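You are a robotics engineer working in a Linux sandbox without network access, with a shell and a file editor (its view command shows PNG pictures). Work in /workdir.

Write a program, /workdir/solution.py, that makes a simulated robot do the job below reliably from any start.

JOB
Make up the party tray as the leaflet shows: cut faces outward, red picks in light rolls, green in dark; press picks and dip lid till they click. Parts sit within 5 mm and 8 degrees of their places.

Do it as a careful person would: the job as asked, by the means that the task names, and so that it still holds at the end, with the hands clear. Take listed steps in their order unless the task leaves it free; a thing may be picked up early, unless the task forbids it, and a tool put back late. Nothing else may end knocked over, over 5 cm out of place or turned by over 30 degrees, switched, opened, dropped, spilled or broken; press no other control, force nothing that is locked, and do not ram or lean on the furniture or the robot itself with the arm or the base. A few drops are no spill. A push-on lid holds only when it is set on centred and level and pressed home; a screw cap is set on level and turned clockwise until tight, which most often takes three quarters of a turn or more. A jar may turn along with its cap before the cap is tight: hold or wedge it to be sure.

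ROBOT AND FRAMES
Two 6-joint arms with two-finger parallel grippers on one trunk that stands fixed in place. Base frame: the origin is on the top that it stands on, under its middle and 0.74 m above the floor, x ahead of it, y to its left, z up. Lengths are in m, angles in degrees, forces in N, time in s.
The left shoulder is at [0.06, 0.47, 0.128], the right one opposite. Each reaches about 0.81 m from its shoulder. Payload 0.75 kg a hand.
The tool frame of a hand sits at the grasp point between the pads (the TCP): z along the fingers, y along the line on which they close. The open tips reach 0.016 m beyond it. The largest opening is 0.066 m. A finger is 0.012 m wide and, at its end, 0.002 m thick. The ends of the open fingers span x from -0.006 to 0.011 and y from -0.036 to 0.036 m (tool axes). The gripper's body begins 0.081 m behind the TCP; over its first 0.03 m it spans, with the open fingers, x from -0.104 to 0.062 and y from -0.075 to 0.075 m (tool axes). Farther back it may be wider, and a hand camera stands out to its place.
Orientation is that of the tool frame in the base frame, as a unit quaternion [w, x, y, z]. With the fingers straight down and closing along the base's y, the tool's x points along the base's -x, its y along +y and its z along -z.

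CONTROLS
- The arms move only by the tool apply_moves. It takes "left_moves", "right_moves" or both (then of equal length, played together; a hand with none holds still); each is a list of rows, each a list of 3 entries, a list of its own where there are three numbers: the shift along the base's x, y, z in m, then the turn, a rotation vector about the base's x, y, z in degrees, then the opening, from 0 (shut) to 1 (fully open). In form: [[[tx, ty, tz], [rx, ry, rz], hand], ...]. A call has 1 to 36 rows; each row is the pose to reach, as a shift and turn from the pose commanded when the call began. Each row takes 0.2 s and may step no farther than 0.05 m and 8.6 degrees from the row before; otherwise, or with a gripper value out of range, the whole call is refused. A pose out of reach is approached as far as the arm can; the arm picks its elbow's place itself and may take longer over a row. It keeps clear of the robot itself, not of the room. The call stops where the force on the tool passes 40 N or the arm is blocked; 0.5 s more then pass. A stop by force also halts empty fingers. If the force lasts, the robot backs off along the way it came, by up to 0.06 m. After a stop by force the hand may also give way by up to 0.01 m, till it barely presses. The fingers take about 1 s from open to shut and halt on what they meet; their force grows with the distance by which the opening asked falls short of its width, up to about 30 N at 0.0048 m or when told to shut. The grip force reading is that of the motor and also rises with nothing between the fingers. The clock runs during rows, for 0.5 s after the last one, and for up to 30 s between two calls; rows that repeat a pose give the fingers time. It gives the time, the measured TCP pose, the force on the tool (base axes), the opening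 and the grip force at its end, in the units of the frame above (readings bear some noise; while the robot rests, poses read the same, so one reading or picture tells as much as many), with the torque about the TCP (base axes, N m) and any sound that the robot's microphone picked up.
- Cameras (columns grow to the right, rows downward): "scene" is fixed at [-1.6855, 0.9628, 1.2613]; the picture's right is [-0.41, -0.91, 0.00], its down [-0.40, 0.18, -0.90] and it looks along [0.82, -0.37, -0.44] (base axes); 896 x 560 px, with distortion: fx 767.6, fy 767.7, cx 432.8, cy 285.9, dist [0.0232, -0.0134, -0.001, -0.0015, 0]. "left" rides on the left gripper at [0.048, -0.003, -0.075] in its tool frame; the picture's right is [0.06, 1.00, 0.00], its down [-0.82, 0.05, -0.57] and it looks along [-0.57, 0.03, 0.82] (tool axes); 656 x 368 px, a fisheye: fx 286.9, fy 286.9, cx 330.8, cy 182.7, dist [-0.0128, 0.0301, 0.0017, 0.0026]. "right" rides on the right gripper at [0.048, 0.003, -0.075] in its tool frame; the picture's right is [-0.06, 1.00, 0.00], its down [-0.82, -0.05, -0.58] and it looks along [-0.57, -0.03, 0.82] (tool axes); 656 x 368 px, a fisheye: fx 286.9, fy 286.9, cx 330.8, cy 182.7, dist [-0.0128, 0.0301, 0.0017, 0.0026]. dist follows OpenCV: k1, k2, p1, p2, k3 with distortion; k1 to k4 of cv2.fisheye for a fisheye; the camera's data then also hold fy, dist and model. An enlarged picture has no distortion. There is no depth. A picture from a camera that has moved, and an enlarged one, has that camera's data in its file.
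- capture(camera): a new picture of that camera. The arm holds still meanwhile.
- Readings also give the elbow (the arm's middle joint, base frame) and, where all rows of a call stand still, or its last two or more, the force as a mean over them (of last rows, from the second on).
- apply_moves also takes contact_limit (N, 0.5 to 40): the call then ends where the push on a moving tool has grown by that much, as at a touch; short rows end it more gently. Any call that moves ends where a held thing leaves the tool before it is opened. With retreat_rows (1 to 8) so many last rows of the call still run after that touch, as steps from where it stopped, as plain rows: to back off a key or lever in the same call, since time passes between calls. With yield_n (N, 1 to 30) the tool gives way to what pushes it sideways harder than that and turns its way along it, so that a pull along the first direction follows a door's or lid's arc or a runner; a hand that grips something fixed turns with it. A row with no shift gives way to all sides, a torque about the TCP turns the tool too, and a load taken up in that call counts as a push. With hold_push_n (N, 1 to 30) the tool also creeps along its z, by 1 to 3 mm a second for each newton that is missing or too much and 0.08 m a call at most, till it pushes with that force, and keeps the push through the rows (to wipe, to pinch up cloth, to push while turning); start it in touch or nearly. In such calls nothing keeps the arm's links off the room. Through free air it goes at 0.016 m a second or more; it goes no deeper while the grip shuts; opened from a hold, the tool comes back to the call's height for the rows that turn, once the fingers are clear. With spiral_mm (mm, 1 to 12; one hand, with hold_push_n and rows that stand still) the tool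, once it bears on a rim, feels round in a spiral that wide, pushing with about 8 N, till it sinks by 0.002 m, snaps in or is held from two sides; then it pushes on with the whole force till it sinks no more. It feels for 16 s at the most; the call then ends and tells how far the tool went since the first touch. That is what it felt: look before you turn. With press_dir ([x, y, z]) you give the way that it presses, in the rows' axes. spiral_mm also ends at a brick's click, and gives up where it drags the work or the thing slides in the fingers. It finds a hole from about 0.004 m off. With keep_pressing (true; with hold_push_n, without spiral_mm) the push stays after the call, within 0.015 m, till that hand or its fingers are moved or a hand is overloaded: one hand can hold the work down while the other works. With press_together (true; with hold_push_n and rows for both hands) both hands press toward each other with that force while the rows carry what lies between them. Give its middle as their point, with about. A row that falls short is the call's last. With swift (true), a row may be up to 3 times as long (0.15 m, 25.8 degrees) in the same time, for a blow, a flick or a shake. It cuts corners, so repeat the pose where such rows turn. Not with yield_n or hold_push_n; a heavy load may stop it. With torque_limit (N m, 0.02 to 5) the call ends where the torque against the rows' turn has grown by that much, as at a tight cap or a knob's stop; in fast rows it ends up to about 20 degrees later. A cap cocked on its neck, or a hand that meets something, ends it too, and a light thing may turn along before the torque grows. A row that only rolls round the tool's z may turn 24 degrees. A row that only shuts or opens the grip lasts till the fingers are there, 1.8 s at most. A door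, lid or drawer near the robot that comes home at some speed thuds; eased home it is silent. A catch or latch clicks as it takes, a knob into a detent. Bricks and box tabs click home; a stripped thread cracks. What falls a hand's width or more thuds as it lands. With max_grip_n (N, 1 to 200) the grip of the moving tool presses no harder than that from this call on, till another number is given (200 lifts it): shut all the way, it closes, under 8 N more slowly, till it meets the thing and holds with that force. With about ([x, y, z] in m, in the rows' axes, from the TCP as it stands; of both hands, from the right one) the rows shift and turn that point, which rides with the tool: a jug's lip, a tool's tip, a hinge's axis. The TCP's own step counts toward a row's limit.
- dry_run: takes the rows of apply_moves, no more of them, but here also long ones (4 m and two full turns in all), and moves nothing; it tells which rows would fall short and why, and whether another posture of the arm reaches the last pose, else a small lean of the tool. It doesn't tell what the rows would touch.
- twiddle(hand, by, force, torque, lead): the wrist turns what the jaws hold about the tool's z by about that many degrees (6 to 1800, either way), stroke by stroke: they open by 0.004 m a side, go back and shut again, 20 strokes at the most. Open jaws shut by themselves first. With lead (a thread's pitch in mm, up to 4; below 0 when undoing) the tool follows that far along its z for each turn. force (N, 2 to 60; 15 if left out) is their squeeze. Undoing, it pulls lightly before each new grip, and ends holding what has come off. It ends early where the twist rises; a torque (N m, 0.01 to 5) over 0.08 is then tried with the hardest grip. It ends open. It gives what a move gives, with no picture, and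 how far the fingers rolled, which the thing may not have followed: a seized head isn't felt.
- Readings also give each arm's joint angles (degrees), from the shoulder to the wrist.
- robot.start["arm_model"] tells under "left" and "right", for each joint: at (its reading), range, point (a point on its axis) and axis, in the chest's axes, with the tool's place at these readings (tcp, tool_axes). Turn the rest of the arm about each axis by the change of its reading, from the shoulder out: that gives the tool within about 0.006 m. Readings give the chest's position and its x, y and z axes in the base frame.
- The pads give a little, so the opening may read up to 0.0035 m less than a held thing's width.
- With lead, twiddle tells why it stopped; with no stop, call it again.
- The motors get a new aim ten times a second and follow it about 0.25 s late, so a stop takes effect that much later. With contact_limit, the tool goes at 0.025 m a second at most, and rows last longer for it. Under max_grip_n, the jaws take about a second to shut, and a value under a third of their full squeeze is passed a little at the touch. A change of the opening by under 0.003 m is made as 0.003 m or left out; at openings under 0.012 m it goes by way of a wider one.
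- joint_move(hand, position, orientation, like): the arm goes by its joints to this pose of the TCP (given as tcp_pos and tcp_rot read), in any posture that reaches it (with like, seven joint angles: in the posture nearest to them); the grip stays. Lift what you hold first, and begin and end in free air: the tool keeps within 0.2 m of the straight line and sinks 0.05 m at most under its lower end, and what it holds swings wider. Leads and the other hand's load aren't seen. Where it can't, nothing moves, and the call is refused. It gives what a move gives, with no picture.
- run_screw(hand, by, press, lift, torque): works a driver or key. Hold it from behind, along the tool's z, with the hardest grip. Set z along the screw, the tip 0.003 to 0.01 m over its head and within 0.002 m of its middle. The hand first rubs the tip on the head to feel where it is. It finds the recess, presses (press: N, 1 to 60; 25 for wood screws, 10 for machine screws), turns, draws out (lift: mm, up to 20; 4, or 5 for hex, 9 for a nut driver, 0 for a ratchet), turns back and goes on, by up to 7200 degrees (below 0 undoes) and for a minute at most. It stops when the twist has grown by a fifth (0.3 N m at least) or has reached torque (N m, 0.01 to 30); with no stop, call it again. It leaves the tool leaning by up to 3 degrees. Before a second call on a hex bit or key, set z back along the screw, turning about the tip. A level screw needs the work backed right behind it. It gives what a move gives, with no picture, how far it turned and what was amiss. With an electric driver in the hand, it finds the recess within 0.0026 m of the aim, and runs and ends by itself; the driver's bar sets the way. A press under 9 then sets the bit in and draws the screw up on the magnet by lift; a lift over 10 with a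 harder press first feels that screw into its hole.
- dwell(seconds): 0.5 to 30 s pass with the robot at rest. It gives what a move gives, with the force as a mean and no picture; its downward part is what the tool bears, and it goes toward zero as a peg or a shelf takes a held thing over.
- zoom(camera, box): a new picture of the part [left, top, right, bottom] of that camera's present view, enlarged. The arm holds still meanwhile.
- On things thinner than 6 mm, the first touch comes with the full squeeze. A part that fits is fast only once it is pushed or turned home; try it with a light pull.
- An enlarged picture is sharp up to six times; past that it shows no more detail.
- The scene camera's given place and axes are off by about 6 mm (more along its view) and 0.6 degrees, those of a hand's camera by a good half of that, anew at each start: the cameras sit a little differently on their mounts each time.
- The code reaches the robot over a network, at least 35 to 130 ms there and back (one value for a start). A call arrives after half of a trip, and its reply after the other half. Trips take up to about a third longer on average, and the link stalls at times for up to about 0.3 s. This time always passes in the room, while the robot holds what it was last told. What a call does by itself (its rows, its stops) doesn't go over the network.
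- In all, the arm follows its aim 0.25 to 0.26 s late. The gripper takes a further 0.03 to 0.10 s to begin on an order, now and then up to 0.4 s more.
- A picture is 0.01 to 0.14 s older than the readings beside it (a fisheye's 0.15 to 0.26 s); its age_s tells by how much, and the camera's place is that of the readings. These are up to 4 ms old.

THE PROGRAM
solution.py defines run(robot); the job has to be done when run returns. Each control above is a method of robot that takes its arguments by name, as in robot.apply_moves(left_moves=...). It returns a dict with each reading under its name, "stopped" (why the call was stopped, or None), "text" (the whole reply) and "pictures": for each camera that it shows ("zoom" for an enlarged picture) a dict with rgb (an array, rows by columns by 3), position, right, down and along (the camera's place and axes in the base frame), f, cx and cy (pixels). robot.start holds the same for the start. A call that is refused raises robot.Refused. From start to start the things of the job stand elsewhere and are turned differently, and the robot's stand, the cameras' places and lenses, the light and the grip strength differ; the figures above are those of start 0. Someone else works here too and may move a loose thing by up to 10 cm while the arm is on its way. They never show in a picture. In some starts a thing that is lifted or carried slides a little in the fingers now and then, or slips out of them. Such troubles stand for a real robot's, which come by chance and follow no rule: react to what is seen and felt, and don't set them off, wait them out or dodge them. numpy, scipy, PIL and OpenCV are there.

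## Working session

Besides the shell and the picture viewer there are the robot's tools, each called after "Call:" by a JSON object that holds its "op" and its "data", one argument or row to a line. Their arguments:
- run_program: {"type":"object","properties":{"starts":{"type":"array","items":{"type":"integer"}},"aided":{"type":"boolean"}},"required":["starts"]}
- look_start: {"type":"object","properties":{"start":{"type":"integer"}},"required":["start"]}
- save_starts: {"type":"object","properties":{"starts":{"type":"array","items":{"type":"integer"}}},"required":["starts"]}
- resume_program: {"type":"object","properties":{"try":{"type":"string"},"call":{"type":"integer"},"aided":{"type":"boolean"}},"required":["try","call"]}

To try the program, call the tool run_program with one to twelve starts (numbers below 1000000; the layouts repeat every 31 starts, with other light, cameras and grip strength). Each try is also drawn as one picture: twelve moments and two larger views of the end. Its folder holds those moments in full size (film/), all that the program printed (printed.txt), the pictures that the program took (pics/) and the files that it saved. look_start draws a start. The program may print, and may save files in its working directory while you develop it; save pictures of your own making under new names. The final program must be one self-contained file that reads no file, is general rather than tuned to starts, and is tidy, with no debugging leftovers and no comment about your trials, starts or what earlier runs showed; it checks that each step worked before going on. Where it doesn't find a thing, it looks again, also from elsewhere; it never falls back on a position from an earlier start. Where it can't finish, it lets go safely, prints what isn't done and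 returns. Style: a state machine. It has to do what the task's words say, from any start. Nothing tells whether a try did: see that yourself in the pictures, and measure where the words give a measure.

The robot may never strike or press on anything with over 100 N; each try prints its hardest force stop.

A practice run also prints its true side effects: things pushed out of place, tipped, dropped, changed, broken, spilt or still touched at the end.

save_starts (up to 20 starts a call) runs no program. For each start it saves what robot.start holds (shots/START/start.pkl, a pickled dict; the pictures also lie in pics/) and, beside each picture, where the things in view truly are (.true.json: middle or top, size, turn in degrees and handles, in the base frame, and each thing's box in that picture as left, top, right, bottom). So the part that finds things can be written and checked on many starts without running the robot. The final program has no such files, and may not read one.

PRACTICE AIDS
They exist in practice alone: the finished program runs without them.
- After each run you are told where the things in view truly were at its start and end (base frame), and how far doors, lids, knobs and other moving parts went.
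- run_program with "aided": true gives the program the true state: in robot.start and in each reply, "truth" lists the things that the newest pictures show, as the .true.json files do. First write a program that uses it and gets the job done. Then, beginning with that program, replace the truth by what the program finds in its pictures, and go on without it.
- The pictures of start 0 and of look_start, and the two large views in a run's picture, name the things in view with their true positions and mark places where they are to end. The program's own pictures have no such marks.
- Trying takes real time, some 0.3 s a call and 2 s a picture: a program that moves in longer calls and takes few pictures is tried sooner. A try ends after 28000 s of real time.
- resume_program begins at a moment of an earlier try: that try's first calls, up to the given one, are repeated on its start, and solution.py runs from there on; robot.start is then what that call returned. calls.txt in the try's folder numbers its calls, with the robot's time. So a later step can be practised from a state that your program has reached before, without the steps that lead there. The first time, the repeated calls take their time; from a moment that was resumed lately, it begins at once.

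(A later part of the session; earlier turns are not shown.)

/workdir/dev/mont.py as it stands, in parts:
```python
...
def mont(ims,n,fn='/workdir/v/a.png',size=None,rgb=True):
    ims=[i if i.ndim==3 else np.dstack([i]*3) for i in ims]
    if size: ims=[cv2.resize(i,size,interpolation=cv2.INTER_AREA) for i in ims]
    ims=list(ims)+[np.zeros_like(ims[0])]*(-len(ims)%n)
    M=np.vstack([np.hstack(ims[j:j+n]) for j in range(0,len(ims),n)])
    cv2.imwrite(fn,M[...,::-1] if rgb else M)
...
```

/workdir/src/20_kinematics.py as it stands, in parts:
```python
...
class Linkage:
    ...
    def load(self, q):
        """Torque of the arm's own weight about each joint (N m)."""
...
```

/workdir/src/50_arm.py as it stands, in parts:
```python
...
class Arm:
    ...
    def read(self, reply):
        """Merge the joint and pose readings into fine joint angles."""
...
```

```bash
cd /workdir && cat build.sh && cat src/*.py && cat dev/devhooks.py && cat dev/e6.py
```

```text
#!/bin/bash
cd /workdir
if [ -n "$1" ]; then cat src/[0-9]*.py dev/devhooks.py "$@" > solution.py; else cat src/[0-9]*.py > solution.py; fi
python3 -m py_compile solution.py
import time

import cv2
import numpy as np
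from scipy.optimize import least_squares
from scipy.spatial.transform import Rotation

MM = 1e-3
DEG = np.pi / 180
UP = np.array([0.0, 0.0, 1.0])


class Trouble(Exception):
    """A step did not work out; the text says what was seen or felt."""


# ---------------------------------------------------------------- geometry

def rx(a):
    c, s = np.cos(a), np.sin(a)
    return np.array([[1, 0, 0], [0, c, -s], [0, s, c]])


def ry(a):
    c, s = np.cos(a), np.sin(a)
    return np.array([[c, 0, s], [0, 1, 0], [-s, 0, c]])


def rz(a):
    c, s = np.cos(a), np.sin(a)
    return np.array([[c, -s, 0], [s, c, 0], [0, 0, 1]])


def rot(vector):
    return cv2.Rodrigues(np.array(vector, float))[0]


def rotvec(matrix):
    return Rotation.from_matrix(matrix).as_rotvec()


def norm(v, axis=None):
    return np.linalg.norm(v, axis=axis)


def unit(v):
    v = np.asarray(v, float)
    return v / (np.linalg.norm(v, axis=-1, keepdims=True) + 1e-12)


def wrap(angle, period=2 * np.pi):
    return (angle + period / 2) % period - period / 2


def frame(rotation=None, position=(0, 0, 0)):
    pose = np.eye(4)
    if rotation is not None:
        pose[:3, :3] = rotation
    pose[:3, 3] = position
    return pose


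def inv(pose):
    return frame(pose[:3, :3].T, -pose[:3, :3].T @ pose[:3, 3])


def apply(pose, points):
    return np.asarray(points, float) @ pose[:3, :3].T + pose[:3, 3]


def shifted(pose, shift):
    return frame(pose[:3, :3], pose[:3, 3] + shift)


def nudged(pose, step):
    """The pose shifted by step[:3] and turned about its own origin by step[3:]."""
    return frame(rot(step[3:6]) @ pose[:3, :3], pose[:3, 3] + step[:3])


def between(a, b):
    """The step that nudges pose a into pose b."""
    return np.r_[b[:3, 3] - a[:3, 3], rotvec(b[:3, :3] @ a[:3, :3].T)]


def heading(v):
    return np.arctan2(v[1], v[0])


def tilt_of(pose):
    return np.arccos(np.clip(pose[2, 2], -1, 1))


def downward(yaw, lean=0.0):
    """Fingers down, camera facing along yaw, fingertips swung that way by lean."""
    return rz(yaw) @ ry(np.pi - lean)


# -------------------------------------------------------------- kinematics

class Linkage:
    """Six joints: waist, shoulder, elbow, forearm roll, wrist pitch, wrist roll."""

    LOW = np.array([-150, -60, 27, -100, 18, -166]) * DEG
    HIGH = np.array([150, 64, 165, 100, 119, 166]) * DEG

    def __init__(self, start, side):
        model = start["arm_model"][side]
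        point = np.array(model["point"])
        self.signs = np.array([-1, 1, 1, -1, 1, -1]) if side == "left" else np.ones(6)
        q = self.angles(model["at"])
        self.shoulder = point[1] + np.array(start["chest position"])
        self.upper = (rz(q[0]) @ ry(q[1])).T @ (point[3] - point[1]) * [1, 0, 1]
        self.fore = norm(point[5] - point[3])
        self.hand = norm(np.array(model["tcp"]) - point[5])

    def angles(self, reading):
        return np.array(reading)[[0, 1, 3, 4, 5, 6]] * self.signs * DEG

    def chain(self, q):
        """Tool pose, a point on each joint's axis, and the axes."""
        waist = rz(q[0])
        arm = waist @ ry(q[1])
        elbow = self.shoulder + arm @ self.upper
        fore = arm @ ry(q[2])
        wrist = elbow + fore[:, 2] * self.fore
        rolled = fore @ rz(q[3])
        hand = rolled @ ry(q[4])
        pose = frame(hand @ rz(q[5]), wrist + hand[:, 2] * self.hand)
        points = np.array([self.shoulder, self.shoulder, elbow, wrist, wrist, wrist])
        return pose, points, np.array([UP, waist[:, 1], waist[:, 1], fore[:, 2], rolled[:, 1], hand[:, 2]])

    def forward(self, q):
        return self.chain(q)[0]

    def jacobian(self, q, point=(0, 0, 0)):
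        pose, points, axes = self.chain(q)
        return np.vstack([np.cross(axes, apply(pose, point) - points).T, axes.T])

    def inverse(self, pose):
        wrist = pose[:3, 3] - self.hand * pose[:3, 2] - self.shoulder
        upper, crook = norm(self.upper), np.arctan2(self.upper[0], self.upper[2])
        cosine = (wrist @ wrist - upper ** 2 - self.fore ** 2) / (2 * upper * self.fore)
        if abs(cosine) > 1:
            return None
        bend = np.arccos(cosine)
        waist = heading(wrist)
        lift = (np.arctan2(np.hypot(wrist[0], wrist[1]), wrist[2]) - crook
                - np.arctan2(self.fore * np.sin(bend), upper + self.fore * cosine))
        w = (rz(waist) @ ry(lift + bend + crook)).T @ pose[:3, :3]
        return np.array([waist, lift, bend + crook, np.arctan2(w[1, 2], w[0, 2]),
                         np.arccos(np.clip(w[2, 2], -1, 1)), np.arctan2(w[2, 1], -w[2, 0])])

    def load(self, q):
        """Torque of the arm's own weight about each joint (N m)."""
        pose, points, axes = self.chain(q)
        masses = ((0.8, (points[1] + points[2]) / 2, 2), (0.6, (points[2] + points[3]) / 2, 4),
                  (0.9, apply(pose, [-0.01, 0, -0.11]), 6))
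        torque = np.zeros(6)
        for mass, centre, carriers in masses:
            arm = centre - points[:carriers]
            torque[:carriers] += 9.81 * mass * (axes[:carriers, 1] * arm[:, 0] - axes[:carriers, 0] * arm[:, 1])
        return torque

    def sag_and_stick(self, q):
        """How far each motor's aim leads it at rest, and the half width of its dead band."""
        shoulder = self.load(q)[1]
        sag = np.array([0, -0.06 - 0.155 * shoulder, -0.5, 0, -0.08, 0])
        stick = np.array([0.13, 0.2 + 0.085 * abs(shoulder), 0.3, 0.15, 0.17, 0.15])
        return sag * DEG, stick * DEG


# ---------------------------------------------------------------- pictures

def camera_pose(data):
    axes = np.array([data["right"], data["down"], data["along"]], float).T
    return frame(rot(rotvec(axes)), data["position"])


class Picture:
    """An undistorted picture from a hand camera, with the camera's pose."""

    def __init__(self, data, camera, q, width):
        self.rgb = np.ascontiguousarray(data["rgb"])
        self.f, self.centre = data["f"], np.array([data["cx"], data["cy"]])
        self.camera, self.q, self.width = camera, q, width


# --------------------------------------------------------------------- arm

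class Arm:
    """One arm: poses are true poses, corrected by what the calibration has found."""

    OPEN = 0.066

    def __init__(self, robot, side):
        self.robot, self.side = robot, side
        self.links = Linkage(robot.start, side)
        self.offset = np.zeros(6)
        self.flex = np.zeros(6)
        self.slack = np.zeros(6)
        self.opening = 1.0
        self.read(robot.start)
        self.lens = robot.start["pictures"][side]
        self.given_mount = inv(self.links.forward(self.q)) @ camera_pose(self.lens)
        self.mount = self.given_mount

    def read(self, reply):
        """Merge the joint and pose readings into fine joint angles."""
        q = self.links.angles(reply[self.side + "_joint angles"])
        w, x, y, z = reply[self.side + "_tcp_rot"]
        pose = frame(Rotation.from_quat([x, y, z, w]).as_matrix(), reply[self.side + "_tcp_pos"])
        weight = np.repeat([1e4, 1400], 3)
        rows = np.vstack([self.links.jacobian(q) * weight[:, None], 1800 * np.eye(6)])
        error = np.r_[between(self.links.forward(q), pose) * weight, np.zeros(6)]
        self.q = q + np.linalg.lstsq(rows, error, rcond=None)[0]
        self.width = reply[self.side + "_gripper_width"]
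        self.reply = reply

    def pose_at(self, q):
        return self.links.forward(q + self.offset + self.flex * self.links.load(q))

    @property
    def pose(self):
        return self.pose_at(self.q)

    def solve(self, pose, spare=0.0):
        """Joint readings that put the tool at the pose, or None."""
        q = self.links.inverse(pose)
        if q is None:
            return None
        q = q - self.offset - self.flex * self.links.load(q)
        inside = np.all(q > Linkage.LOW + spare) and np.all(q < Linkage.HIGH - spare)
        return q if inside else None

    def send(self, aims, start, **options):
        """Play a list of motor aims, given the aim that holds now."""
        origin = self.links.forward(start)
        steps = [between(origin, self.links.forward(aim)) for aim in aims]
        rows = [[step[:3].tolist(), (step[3:] / DEG).tolist(), self.opening] for step in steps]
        self.read(self.robot.apply_moves(**{self.side + "_moves": rows}, **options))
        return self.reply

    def follow(self, path, **options):
        """Run through joint positions, one a row, leading each motor by its sag and friction."""
        before, slack = self.q, self.slack
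        start = before + self.links.sag_and_stick(before)[0] + slack
        aims, last = [], before
        for q in path:
            sag, stick = self.links.sag_and_stick(q)
            slack = np.clip(slack + 40 * (q - last), -stick, stick)
            aims.append(q + sag + slack)
            last = q
        self.send(aims + aims[-1:], start, **options)
        moved = self.q - before
        planned = np.abs(last - before) > 0.01 * DEG
        self.slack = np.where(~planned & (np.abs(moved) > 0.1 * DEG), np.sign(moved) * stick, slack)
        return self.reply

    def rows_between(self, a, b, speed):
        poses = [self.links.forward(a + (b - a) * t) for t in np.linspace(0, 1, 9)]
        steps = np.array([between(p, n) for p, n in zip(poses, poses[1:])])
        return 8 * max(norm(steps[:, :3], axis=1).max() / (0.2 * speed), norm(steps[:, 3:], axis=1).max() / (6 * DEG))

    def swing(self, goal, speed=0.16):
        """Go to joint positions along a straight line in joint space, easing in and out."""
        legs = int(np.ceil(self.rows_between(self.q, goal, speed) / 24 + 1e-6))
        for left in range(legs, 0, -1):
            start, end = self.q, self.q + (goal - self.q) / left
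            count = int(np.ceil(self.rows_between(start, end, speed))) + 4
            pace = np.minimum(1, np.minimum(np.arange(1, count + 1), np.arange(count, 0, -1)) / 3)
            if self.follow([start + (end - start) * t for t in np.cumsum(pace) / pace.sum()])["stopped"]:
                raise Trouble(f"{self.side} arm stopped on its way: {self.reply['stopped']}")

    def line(self, goal, speed=0.06, **options):
        """Move the tool in a straight line."""
        start = self.pose
        step = between(start, goal)
        count = int(np.ceil(max(norm(step[:3]) / (0.2 * speed), norm(step[3:]) / (4 * DEG), 2)))
        count = min(count, 33)
        path = []
        for t in np.r_[np.arange(1, count) / count, 1 - 0.3 / count, 1]:
            pose = nudged(start, step * t)
            q = self.links.inverse(pose)
            if q is None:
                raise Trouble(f"{self.side} arm cannot reach along its line")
            path.append(q - self.offset - self.flex * self.links.load(q))
        return self.follow(path, **options)

    def trim(self, goal, point=(0, 0, 0), within=0.6 * MM, height=1.2 * MM, tries=8):
        """Bring a point of the tool onto its goal, moving the sticky big joints only if need be."""
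        for attempt in range(tries + 1):
            pose = self.pose
            error = np.r_[apply(goal, point) - apply(pose, point), between(pose, goal)[3:]]
            if attempt == tries or (norm(error[:2]) < within and abs(error[2]) < height and norm(error[3:]) < 1.2 * DEG):
                return error
            weight = 1 / np.array([within / 2, within / 2, height, 0.7 * DEG, 0.7 * DEG, 0.7 * DEG])
            jacobian = self.links.jacobian(self.q, point) * weight[:, None]
            free = np.ones(6, bool)
            for _ in range(2):
                step = np.zeros(6)
                rows = np.vstack([jacobian[:, free], np.diag(np.array([0.6, 1.0, 1.0, 0.3, 0.3, 0.3])[free]) / DEG])
                step[free] = np.linalg.lstsq(rows, np.r_[error * weight, np.zeros(free.sum())], rcond=None)[0]
                free = np.abs(step) > np.array([0.06, 0.08, 0.12, 0.04, 0.04, 0.2]) * DEG
            self.follow([self.q + step * t for t in (0.3, 0.6, 0.85, 1)])

    def grip(self, width, force=200):
        """Set the opening; with a force, the jaws halt on what they meet and hold it so hard."""
        self.opening = float(np.clip(width / self.OPEN, 0, 1))
        return self.send([self.q] * 3, self.q, max_grip_n=force)

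    def photograph(self, box):
        """An enlarged picture of part of the hand camera's view."""
        time.sleep(0.25)
        data = self.robot.zoom(camera=self.side, box=[int(round(v)) for v in box])["pictures"]["zoom"]
        return Picture(data, self.pose @ self.mount, self.q, self.width)



import pickle
LOG=[]
_f=None
def P(*a):
    global _f
    _f=_f or open('out.txt','w')
    print(*[np.round(x,4).tolist() if isinstance(x,(np.ndarray,float)) else x for x in a],file=_f,flush=True)
def keep(tag,arm,pic,**kw):
    LOG.append(dict(tag=tag,side=arm.side,pic=dict(rgb=pic.rgb,f=pic.f,cx=pic.centre[0],cy=pic.centre[1]),camera=pic.camera,q=pic.q,width=pic.width,mount=arm.mount,slack=arm.slack.copy(),**kw))
def save(robot=None):
    pickle.dump((LOG,{k:v for k,v in robot.start.items()} if robot else None),open('log.pkl','wb'))
def mmdeg(e): return np.r_[e[:3]/MM,e[3:]/DEG].round(1)
def run(robot):
    rng=np.random.default_rng(1)
    tr=[t for t in robot.start['truth'] if 'platter' in t['name']][0];c=np.array(tr['centre'])
    L,R=Arm(robot,'left'),Arm(robot,'right')
    home=lambda A,s:A.swing(A.solve(frame(downward(0),[.3,.4*s,.2])))
    home(R,-1)
    for A,s in((L,1),(R,-1)):
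        A.grip(.066);home(A,s)
        A.swing(A.solve(frame(downward(-20*s*DEG),[.28,.33*s,.17])))
        for w in(.066,.03,.013,0):
            A.grip(w);keep('fing',A,A.photograph([190,30,470,250]));P('w',A.width,A.reply['clock'])
        A.grip(.066)
        az=heading(c-A.links.shoulder);n=0
        while n<16:
            lean=rng.uniform(0,35);ld=az+rng.uniform(-70,70)*DEG
            if n%4==0: lean=rng.uniform(0,15);ld=rng.uniform(0,7)
            roll=az+rng.uniform(-1,1)*(140 if n>10 else 60)*DEG
            Rm=rot(lean*DEG*np.array([np.sin(ld),-np.cos(ld),0]))@downward(roll)
            a=rng.uniform(0,15)*DEG;b=rng.uniform(-10,10)*DEG;d=rng.uniform(.24,.33)
            M=frame(Rm,c-d*Rm@unit([-np.sin(a),np.sin(b),np.cos(a)])-Rm@np.array([.048,0,-.075]))
            q=A.solve(M)
            if q is None or M[2,3]<.13 or M[0,3]>.46 or M[0,3]<.2 or A.solve(shifted(M,[0,0,-.03])) is None: continue
            A.swing(q);e0=between(A.pose,M)
            keep('cal',A,A.photograph([150,0,510,200]));n+=1
            M=shifted(M,[0,0,-.02]);A.line(M,.04);e1=between(A.pose,M);t=A.reply['clock'];e2=A.trim(M);t=A.reply['clock']-t
            M=shifted(M,[0,0,-.008]);A.line(M,.015);e3=between(A.pose,M)
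            P(mmdeg(e0)[:3],mmdeg(e1)[:3],mmdeg(e2),round(t/1.6),mmdeg(e3)[:3])
        home(A,s)
    L.swing(L.solve(frame(downward(0),[.33,.12,.16])))
    for yaw in(-90,0,90):
        R.swing(R.solve(frame(downward(70*DEG,50*DEG),[.28,-.17,.25])))
        L.swing(L.solve(frame(downward((yaw-20)*DEG),[.33,.12,.16])))
        r=robot.zoom(camera='scene',box=[230,130,530,380])['pictures']['zoom']
        LOG.append(dict(tag='hand',pic=r,pose=L.pose))
    save(robot)
```

```bash
cd /workdir && cat runs/010_start3/out.txt; ls runs/010_start3; cat dev/common.py; cat dev/plat.py; cat dev/mont.py; cat lay.py
```

```text
w 0.066 12.2
w 0.03 14.2
w 0.013 16.0
w 0.0 17.7
[0.7, -0.8, -1.8] [-0.7, 1.4, -1.3] [0.3, 0.9, -5.1, 0.5, -0.0, 0.1] 8 [0.3, -0.1, 4.4]
[-0.9, -0.1, -3.8] [0.7, 0.3, -0.5] [0.0, -0.6, 1.7, -0.4, -0.3, 0.2] 8 [-0.1, 1.5, -3.2]
[1.2, -0.1, 1.9] [-1.1, -0.2, 0.1] [0.3, -0.4, -1.0, 0.0, 0.2, -0.3] 6 [0.5, -0.4, -0.3]
[-1.3, -0.2, 0.4] [0.1, 0.4, 0.2] [0.1, 0.4, 0.2, 0.2, 0.3, -0.0] 0 [1.0, 0.3, -0.4]
[-0.2, -1.2, -0.6] [-1.5, 0.6, 1.4] [0.0, -0.1, 0.5, -0.3, -0.2, 0.1] 5 [0.3, 0.2, -1.5]
[-0.1, -1.7, 0.4] [-0.6, -0.2, 0.5] [-0.3, 0.2, -1.1, 0.2, 0.0, 0.4] 2 [-1.1, 0.9, -1.8]
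[-0.2, -0.0, 0.2] [2.1, 0.2, 1.5] [1.2, 0.7, -2.0, 0.1, 0.1, 0.0] 8 [-0.7, 1.0, -0.1]
[0.4, -1.2, -1.7] [-0.9, 0.7, 0.9] [-0.1, -0.4, 0.5, 0.0, -0.2, 0.0] 2 [0.7, -0.3, 2.4]
[-0.4, 1.5, -1.1] [0.9, -1.9, -0.5] [-0.3, 0.2, 0.4, -0.0, 0.0, -0.2] 4 [-0.0, -0.2, 0.4]
[-0.0, -0.6, -1.2] [0.4, -0.1, -0.4] [0.4, -0.1, -0.4, 0.2, 0.4, 0.1] 0 [0.2, -0.4, 2.3]
[-0.3, -0.5, -1.6] [0.0, 0.8, 1.2] [-0.6, -0.0, -1.1, -0.0, 0.2, 0.1] 4 [-0.4, 1.6, -2.2]
[-0.2, -2.0, 1.8] [0.1, 1.0, -0.6] [-0.1, 0.4, 0.6, -0.2, 0.1, 0.2] 2 [-0.3, -0.0, -2.3]
[0.8, -0.1, -0.0] [-0.3, 1.2, -0.3] [0.2, -0.4, 0.2, -0.1, -0.2, -0.1] 2 [-1.1, 0.6, -1.1]
[0.4, -0.4, 2.4] [-0.5, -1.0, -1.0] [0.1, 0.1, 0.3, 0.1, -0.1, 0.0] 1 [-0.4, 0.0, -1.0]
[-0.5, -0.2, -0.2] [0.8, 0.8, -1.0] [1.4, -0.8, 3.1, -0.2, 0.0, 0.4] 8 [-1.5, 0.1, -2.9]
[-0.2, 2.9, 0.4] [1.1, 0.9, 0.7] [-0.1, 0.2, 0.0, 0.1, -0.1, -0.0] 3 [0.7, -0.2, 0.6]
w 0.066 257.6
w 0.03 259.5
w 0.013 261.3
w 0.0 263.1
[-0.8, 0.7, 0.9] [0.1, -0.6, -2.7] [1.2, -0.2, 0.2, -0.0, 0.1, -0.3] 8 [-0.4, 0.8, 2.3]
[-1.4, -0.3, -1.6] [0.4, -2.1, -0.3] [0.4, 0.3, -0.4, -0.0, 0.1, 0.1] 2 [0.3, 0.9, 3.2]
[-0.6, -1.6, -0.7] [-0.7, 0.5, -1.5] [-0.1, -0.3, -0.6, -0.2, 0.4, -0.0] 2 [0.4, -0.0, -5.9]
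[-1.9, 0.2, 3.9] [0.8, -0.9, -0.2] [0.2, 0.4, 0.6, 0.0, -0.2, -0.1] 2 [-0.8, -0.2, 1.1]
[0.1, 0.1, 0.2] [0.2, -0.1, 0.8] [0.2, -0.1, 0.8, -0.0, -0.1, 0.2] 0 [0.9, -1.2, -4.4]
[-0.6, 2.0, 2.5] [-1.4, -1.7, 0.5] [-0.2, 1.0, 0.2, -0.0, 0.2, 0.1] 8 [-0.7, -0.1, -1.3]
[-0.2, 1.4, 1.3] [-0.0, -1.3, -1.7] [0.5, 0.4, -0.2, 0.2, -0.2, 0.1] 8 [-1.6, -0.2, -2.9]
[-0.1, -0.2, 0.3] [0.0, 0.3, 0.5] [0.0, 0.3, 0.5, 0.1, 0.2, 0.0] 0 [0.5, 0.0, 1.9]
[-0.3, -0.7, -0.1] [1.2, 0.6, -1.5] [-1.8, -2.6, -7.5, -1.2, 0.8, 0.0] 8 [2.0, 2.8, 8.2]
[-0.5, -1.3, -3.8] [-0.0, -0.5, 1.1] [-0.0, -0.5, 1.1, 0.1, 0.2, -0.1] 0 [-0.6, -0.0, -2.0]
[0.3, 1.2, 1.1] [-0.5, -0.3, -1.9] [0.1, -0.4, -0.6, -0.1, -0.2, 0.1] 8 [-0.3, -0.0, -1.6]
[1.0, 0.0, 2.5] [-0.4, -1.5, -2.2] [0.5, 0.0, -1.8, 0.1, -0.1, 0.3] 8 [-0.7, -1.3, -1.4]
[0.1, 1.0, 1.2] [0.0, 0.5, 4.9] [0.3, 0.4, 0.7, 0.1, 0.1, 0.2] 8 [-0.2, -0.4, -1.7]
[-0.3, -2.2, 0.4] [-0.5, 1.5, -0.5] [0.2, 0.6, 0.3, 0.2, -0.2, 0.3] 8 [1.2, 0.9, -1.6]
[1.4, 0.1, 1.3] [-0.8, -0.1, 0.4] [1.2, 0.4, 0.9, 0.3, -0.0, -0.1] 8 [-2.5, -0.6, -2.3]
[1.1, 0.5, -0.9] [0.9, -1.1, 0.8] [0.1, 0.5, -0.1, 0.2, 0.0, -0.1] 1 [-0.1, 0.1, -0.1]
calls.txt
film
film.png
log.pkl
out.txt
pics
printed.txt
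solution.py
exec(open('/workdir/dev/base0.py').read());exec(open('/workdir/dev/kin0.py').read())
from mont import mont
from scipy.optimize import least_squares
np.set_printoptions(suppress=True,linewidth=170,precision=3)
def camT(p): return T(np.array([p['right'],p['down'],p['along']]).T,p['position'])
def proj(p,C,X):
    Y=(np.asarray(X)-C[:3,3])@C[:3,:3]
    if p.get('model')=='fisheye':
        r=np.hypot(Y[...,0],Y[...,1])+1e-12;th=np.arctan2(r,Y[...,2]);k=p['dist'];td=th*(1+k[0]*th**2+k[1]*th**4+k[2]*th**6+k[3]*th**8)
        return Y[...,:2]*(p['f']*td/r)[...,None]+[p['cx'],p['cy']]
    return Y[...,:2]/np.maximum(Y[...,2:],1e-6)*p['f']+[p['cx'],p['cy']]
def samp(im,uv):
    uv=np.asarray(uv,np.float32);s=uv.shape[:-1];u=uv.reshape(-1,uv.shape[-2],2)
    return cv2.remap(im,u[...,0],u[...,1],cv2.INTER_LINEAR,borderMode=cv2.BORDER_REPLICATE).reshape(s+im.shape[2:])
def rect(p,C,O,half,res,z=0):
    g=np.arange(-half,half,res)+res/2;X=np.stack([*np.meshgrid(g,-g),np.full((len(g),len(g)),z)],-1)
    return samp(p['rgb'],proj(p,C,X@O[:3,:3].T+O[:3,3]))
def dT(x): return T(rv(x[3:6]),x[:3])
def edge_search(g,uv,nrm,rng,pol=0,step=.5):
    "g float image; returns offsets along the normal and strengths"
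    t=np.arange(-rng-1,rng+1.01,step);S=samp(g,uv[:,None]+t[None,:,None]*nrm[:,None])
    D=S[:,2:]-S[:,:-2];t=t[1:-1]
    D=np.linalg.norm(D,axis=2) if D.ndim==3 else (np.abs(D) if pol==0 else D*pol)
    i=np.clip(D[:,1:-1].argmax(1)+1,1,len(t)-2);k=np.arange(len(uv));a,b,c=D[k,i-1],D[k,i],D[k,i+1]
    return t[i]+step*np.clip(.5*(a-c)/np.minimum(a-2*b+c,-1e-9),-1,1),b
def circle(r,z,n=120):
    a=np.arange(n)*2*np.pi/n;return np.c_[r*np.cos(a),r*np.sin(a),np.full(n,z)],np.c_[np.cos(a),np.sin(a),np.zeros(n)]
def normals(p,C,X,N,Tn):
    uv=proj(p,C,X);t=proj(p,C,X+1e-4*Tn)-uv;n=np.c_[t[:,1],-t[:,0]];n/=np.linalg.norm(n,axis=1)[:,None]
    o=proj(p,C,X+1e-4*N)-uv;return uv,n*np.sign((n*o).sum(1))[:,None]
exec(open('/workdir/dev/common.py').read())
NAMES='z0 r1 r2 z2 rc ai ao bi bo zs ri zi ro zo'.split()
PAR=np.array([.0135,.141,.128,.004,.088,.0268,.0308,.0282,.0322,.007,.0215,.009,.0255,.010])
def model(par,n=7):
    z0,r1,r2,z2,rc,ai,ao,bi,bo,zs,ri,zi,ro,zo=par;X=[];N=[];K=[]
    for k,(r,z) in enumerate([(.146,z0),(r1,.016),(r2,z2)]):
        c,cn=circle(r,z,96);X+=[c];N+=[cn];K+=[k]*96
    t=np.linspace(-.021,.021,n);o=np.ones(n)
    for k in range(6):
        R=rz(k*np.pi/3)
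        for s in(-1,1):
            for a,b,w in((ai,bi,-1),(ao,bo,1)):
                X+=[np.c_[rc+s*a*o,t,zs*o]@R.T,np.c_[rc+t,s*b*o,zs*o]@R.T];N+=[np.outer(o,R[:,0])*s*w,np.outer(o,R[:,1])*s*w];K+=[3]*2*n
    for r,z,w in((ri,zi,-1),(ro,zo,1)):
        c,cn=circle(r,z,48);X+=[c];N+=[cn*w];K+=[3]*48
    return np.vstack(X),np.vstack(N),np.array(K)
def free(p,uv):
    x=(uv[:,0]-p['cx'])/p['f'];y=(uv[:,1]-p['cy'])/p['f']
    return (uv>4).all(1)&(uv<651).all(1)&~((y>-.32+.3*(abs(x)-.3))&(abs(x)>.22+.25*np.maximum(y+.1,0)))
def fit(p,C,par=PAR,stages=((45,0),(20,0),(8,0),(5,6),(3,4),(2,2.5),(2,1.5),(2,1.5))):
    lin=cv2.GaussianBlur(p['rgb'].astype(np.float32).mean(2),(0,0),.7);g=np.log(lin+8)
    X,N,K=model(par);Tn=np.cross([0,0,1],N)
    C0=C.copy();x=np.zeros(6)
    pose=lambda x:T(rv(x[3:])@C0[:3,:3],C0[:3,3]+x[:3])
    for it,(rng,rr) in enumerate(stages):
        C=pose(x);uv,n=normals(p,C,X,N,Tn);v=C[:3,3]-X;face=(v*N).sum(1)/v[:,2]
        d=np.zeros(len(X));s=d.copy()
        for k,im,pol,r,thr,vis in((0,lin,1,rng,10,face<.9),(1,g,0,rr,.04,face<9),(2,g,0,rr,.04,face<.8),(3,g,-1,rr,.04,face>.2)):
            i=(K==k)&vis&free(p,uv)
            if r and i.any(): d[i],e=edge_search(im,uv[i],n[i],r,pol);s[i]=e/thr
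        tg=uv+d[:,None]*n;i=np.where((s>1)&free(p,tg))[0];w=np.minimum(1,s[i]/3)*np.where(K[i]==3,.6,1)
        res=lambda x:np.r_[((proj(p,pose(x),X[i])-tg[i])*n[i]).sum(1)*w,x[:3]/(.005 if rng>5 else .1),x[3:]/(.05 if rng>5 else 1)]
        r=least_squares(res,x,loss='cauchy' if rng<10 else 'soft_l1',f_scale=max(.3,rng/10),x_scale=[1e-3]*3+[5e-3]*3);x=r.x
    e=r.fun[:-6]/w
    return pose(x),(i,tg[i],n[i],w),[len(i)]+[1.48*np.median(abs(e[K[i]==k])) for k in range(4)]
if __name__=='__main__':
    D=[]
    for run,O in (('007_start3',T(rz(np.radians(4)),[.373,.026,0])),('007_start1',T(rz(0),[.39,-.01,0]))):
        D+=[dict(run=run,l=l,O=O,C=np.linalg.inv(O)@camT(l['pic'])) for l in pickle.load(open(f'../runs/{run}/log.pkl','rb'))[:-1]]
    par=PAR.copy()
    for it in range(7):
        H=0;b=0
        for d in D:
            p=d['l']['pic'];d['C'],obs,d['st']=fit(p,d['C'],par,*([((3,3),(2,2),(2,1.5))] if it else []));i,tg,n,w=obs
            f=lambda x,par:((proj(p,T(rv(x[3:])@d['C'][:3,:3],d['C'][:3,3]+x[:3]),model(par)[0][i])-tg)*n).sum(1)*w
            if it and (d['st'][0]<250 or d['st'][4]>.7): continue
            r=f(np.zeros(6),par);W=1/np.sqrt(1+(r/.5)**2)
            Jx=np.array([f(e*1e-6,par)-r for e in np.eye(6)]).T*1e6*W[:,None];Jp=np.array([f(np.zeros(6),par+e*1e-6)-r for e in np.eye(len(par))]).T*1e6*W[:,None]
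            Jp-=Jx@np.linalg.lstsq(Jx,Jp,rcond=None)[0];H=H+Jp.T@Jp;b=b+Jp.T@(r*W)
        par-=1.3*np.linalg.solve(H,b);print((par*1e3).round(2),np.nanmedian([d['st'] for d in D],0))
    pickle.dump((D,par),open('pf.pkl','wb'))
    print([k for k,d in enumerate(D) if d['st'][0]<250 or d['st'][4]>.6])
import cv2,numpy as np
def mont(ims,n,fn='/workdir/v/a.png',size=None,rgb=True):
    ims=[i if i.ndim==3 else np.dstack([i]*3) for i in ims]
    if size: ims=[cv2.resize(i,size,interpolation=cv2.INTER_AREA) for i in ims]
    ims=list(ims)+[np.zeros_like(ims[0])]*(-len(ims)%n)
    M=np.vstack([np.hstack(ims[j:j+n]) for j in range(0,len(ims),n)])
    cv2.imwrite(fn,M[...,::-1] if rgb else M)
def scat(x,y,c=None,size=(300,220),title='',line=False):
    x=np.array(x,float);y=np.array(y,float);im=np.full((size[1],size[0],3),255,np.uint8)
    f=lambda v,n:(v-v.min())/(np.ptp(v)+1e-12)*(n-40)+20
    P=np.c_[f(x,size[0]),size[1]-f(y,size[1])].astype(int)
    for k,p in enumerate(P): cv2.circle(im,tuple(map(int,p)),3,(200,0,0) if c is None or c[k]>0 else (0,0,220),-1)
    if line: cv2.polylines(im,[P],False,(150,150,150))
    cv2.putText(im,f'{title} x {x.min():.1f}..{x.max():.1f} y {y.min():.2f}..{y.max():.2f}',(3,12),0,.4,(0,0,0));cv2.rectangle(im,(0,0),(size[0]-1,size[1]-1),(0,0,0))
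    return im
import json,pickle,numpy as np,cv2
def things(i):
    th={}
    for c in ['scene','left','right']:
        for t in json.load(open(f'shots/{i}/pics/000_{c}.true.json'))['things']:
            th[(t['name'],tuple(t['centre']))]=t
    return list(th.values())
if __name__=='__main__':
  ims=[]
  S=290
  for i in range(32):
    im=np.full((240,400,3),200,np.uint8)
    P=lambda p:(int(200-p[1]*S),int(235-p[0]*S))
    if i<31:
      for t in sorted(things(i),key=lambda t:-t['size'][0]):
        c=np.array(t['centre'][:2]);a=np.radians(t['yaw']);R=np.array([[np.cos(a),-np.sin(a)],[np.sin(a),np.cos(a)]])
        col={'party':(30,30,30),'ham h':(60,170,240),'turke':(30,60,120),'honey':(0,255,255),'bead ':(0,0,255),'dip l':(255,100,0),'cutti':(255,255,255),'leafl':(150,200,150)}[t['name'][:5]]
        if t['name'][:5] in('party','honey','dip l','bead '): cv2.circle(im,P(c),int(t['size'][0]/2*S+.5),col,-1)
        else: cv2.fillPoly(im,[np.array([P(c+R@(np.array(t['size'][:2])/2*s)) for s in([1,1],[1,-1],[-1,-1],[-1,1])])],col)
        if t['tilt']>3: cv2.putText(im,str(t['tilt']),P(c),0,.35,(255,0,255),1)
      for y in(.47,-.47): cv2.circle(im,P((.06,y)),5,(0,0,0),-1); cv2.circle(im,P((.06,y)),int(.59*S),(120,120,120),1)
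      cv2.putText(im,str(i),(5,20),0,.7,(0,0,0),2)
    cv2.rectangle(im,(0,0),(399,239),(0,0,0),1)
    ims.append(im)
  cv2.imwrite('v/a.png',np.vstack([np.hstack(ims[j:j+4]) for j in range(0,32,4)]))
```

```bash
cd /workdir/dev && cat > t1.py <<'E'
exec(open('/workdir/dev/common.py').read())
LOG,st=pickle.load(open('../runs/010_start3/log.pkl','rb'))
mont([l['pic']['rgb'] for l in LOG if l['tag']=='fing'],4,size=(480,480))
for l in LOG:
    if l['tag']=='fing': print(l['side'],l['width'],l['pic']['f'],l['pic']['cx'],l['pic']['cy'])
mont([l['pic']['rgb'] for l in LOG if l['tag']=='hand'],3,fn='/workdir/v/b.png',size=(640,540))
E
python3 t1.py; cd ..; python3 lay.py >/dev/null; cp v/a.png v/lay.png; cd dev; python3 t1.py >/dev/null
```

```text
left 0.066 552.8 330.1 434.9
left 0.03 552.8 330.1 434.9
left 0.013 552.8 330.1 434.9
left 0.0 552.8 330.1 434.9
right 0.066 552.8 330.1 434.9
right 0.03 552.8 330.1 434.9
right 0.013 552.8 330.1 434.9
right 0.0 552.8 330.1 434.9
```

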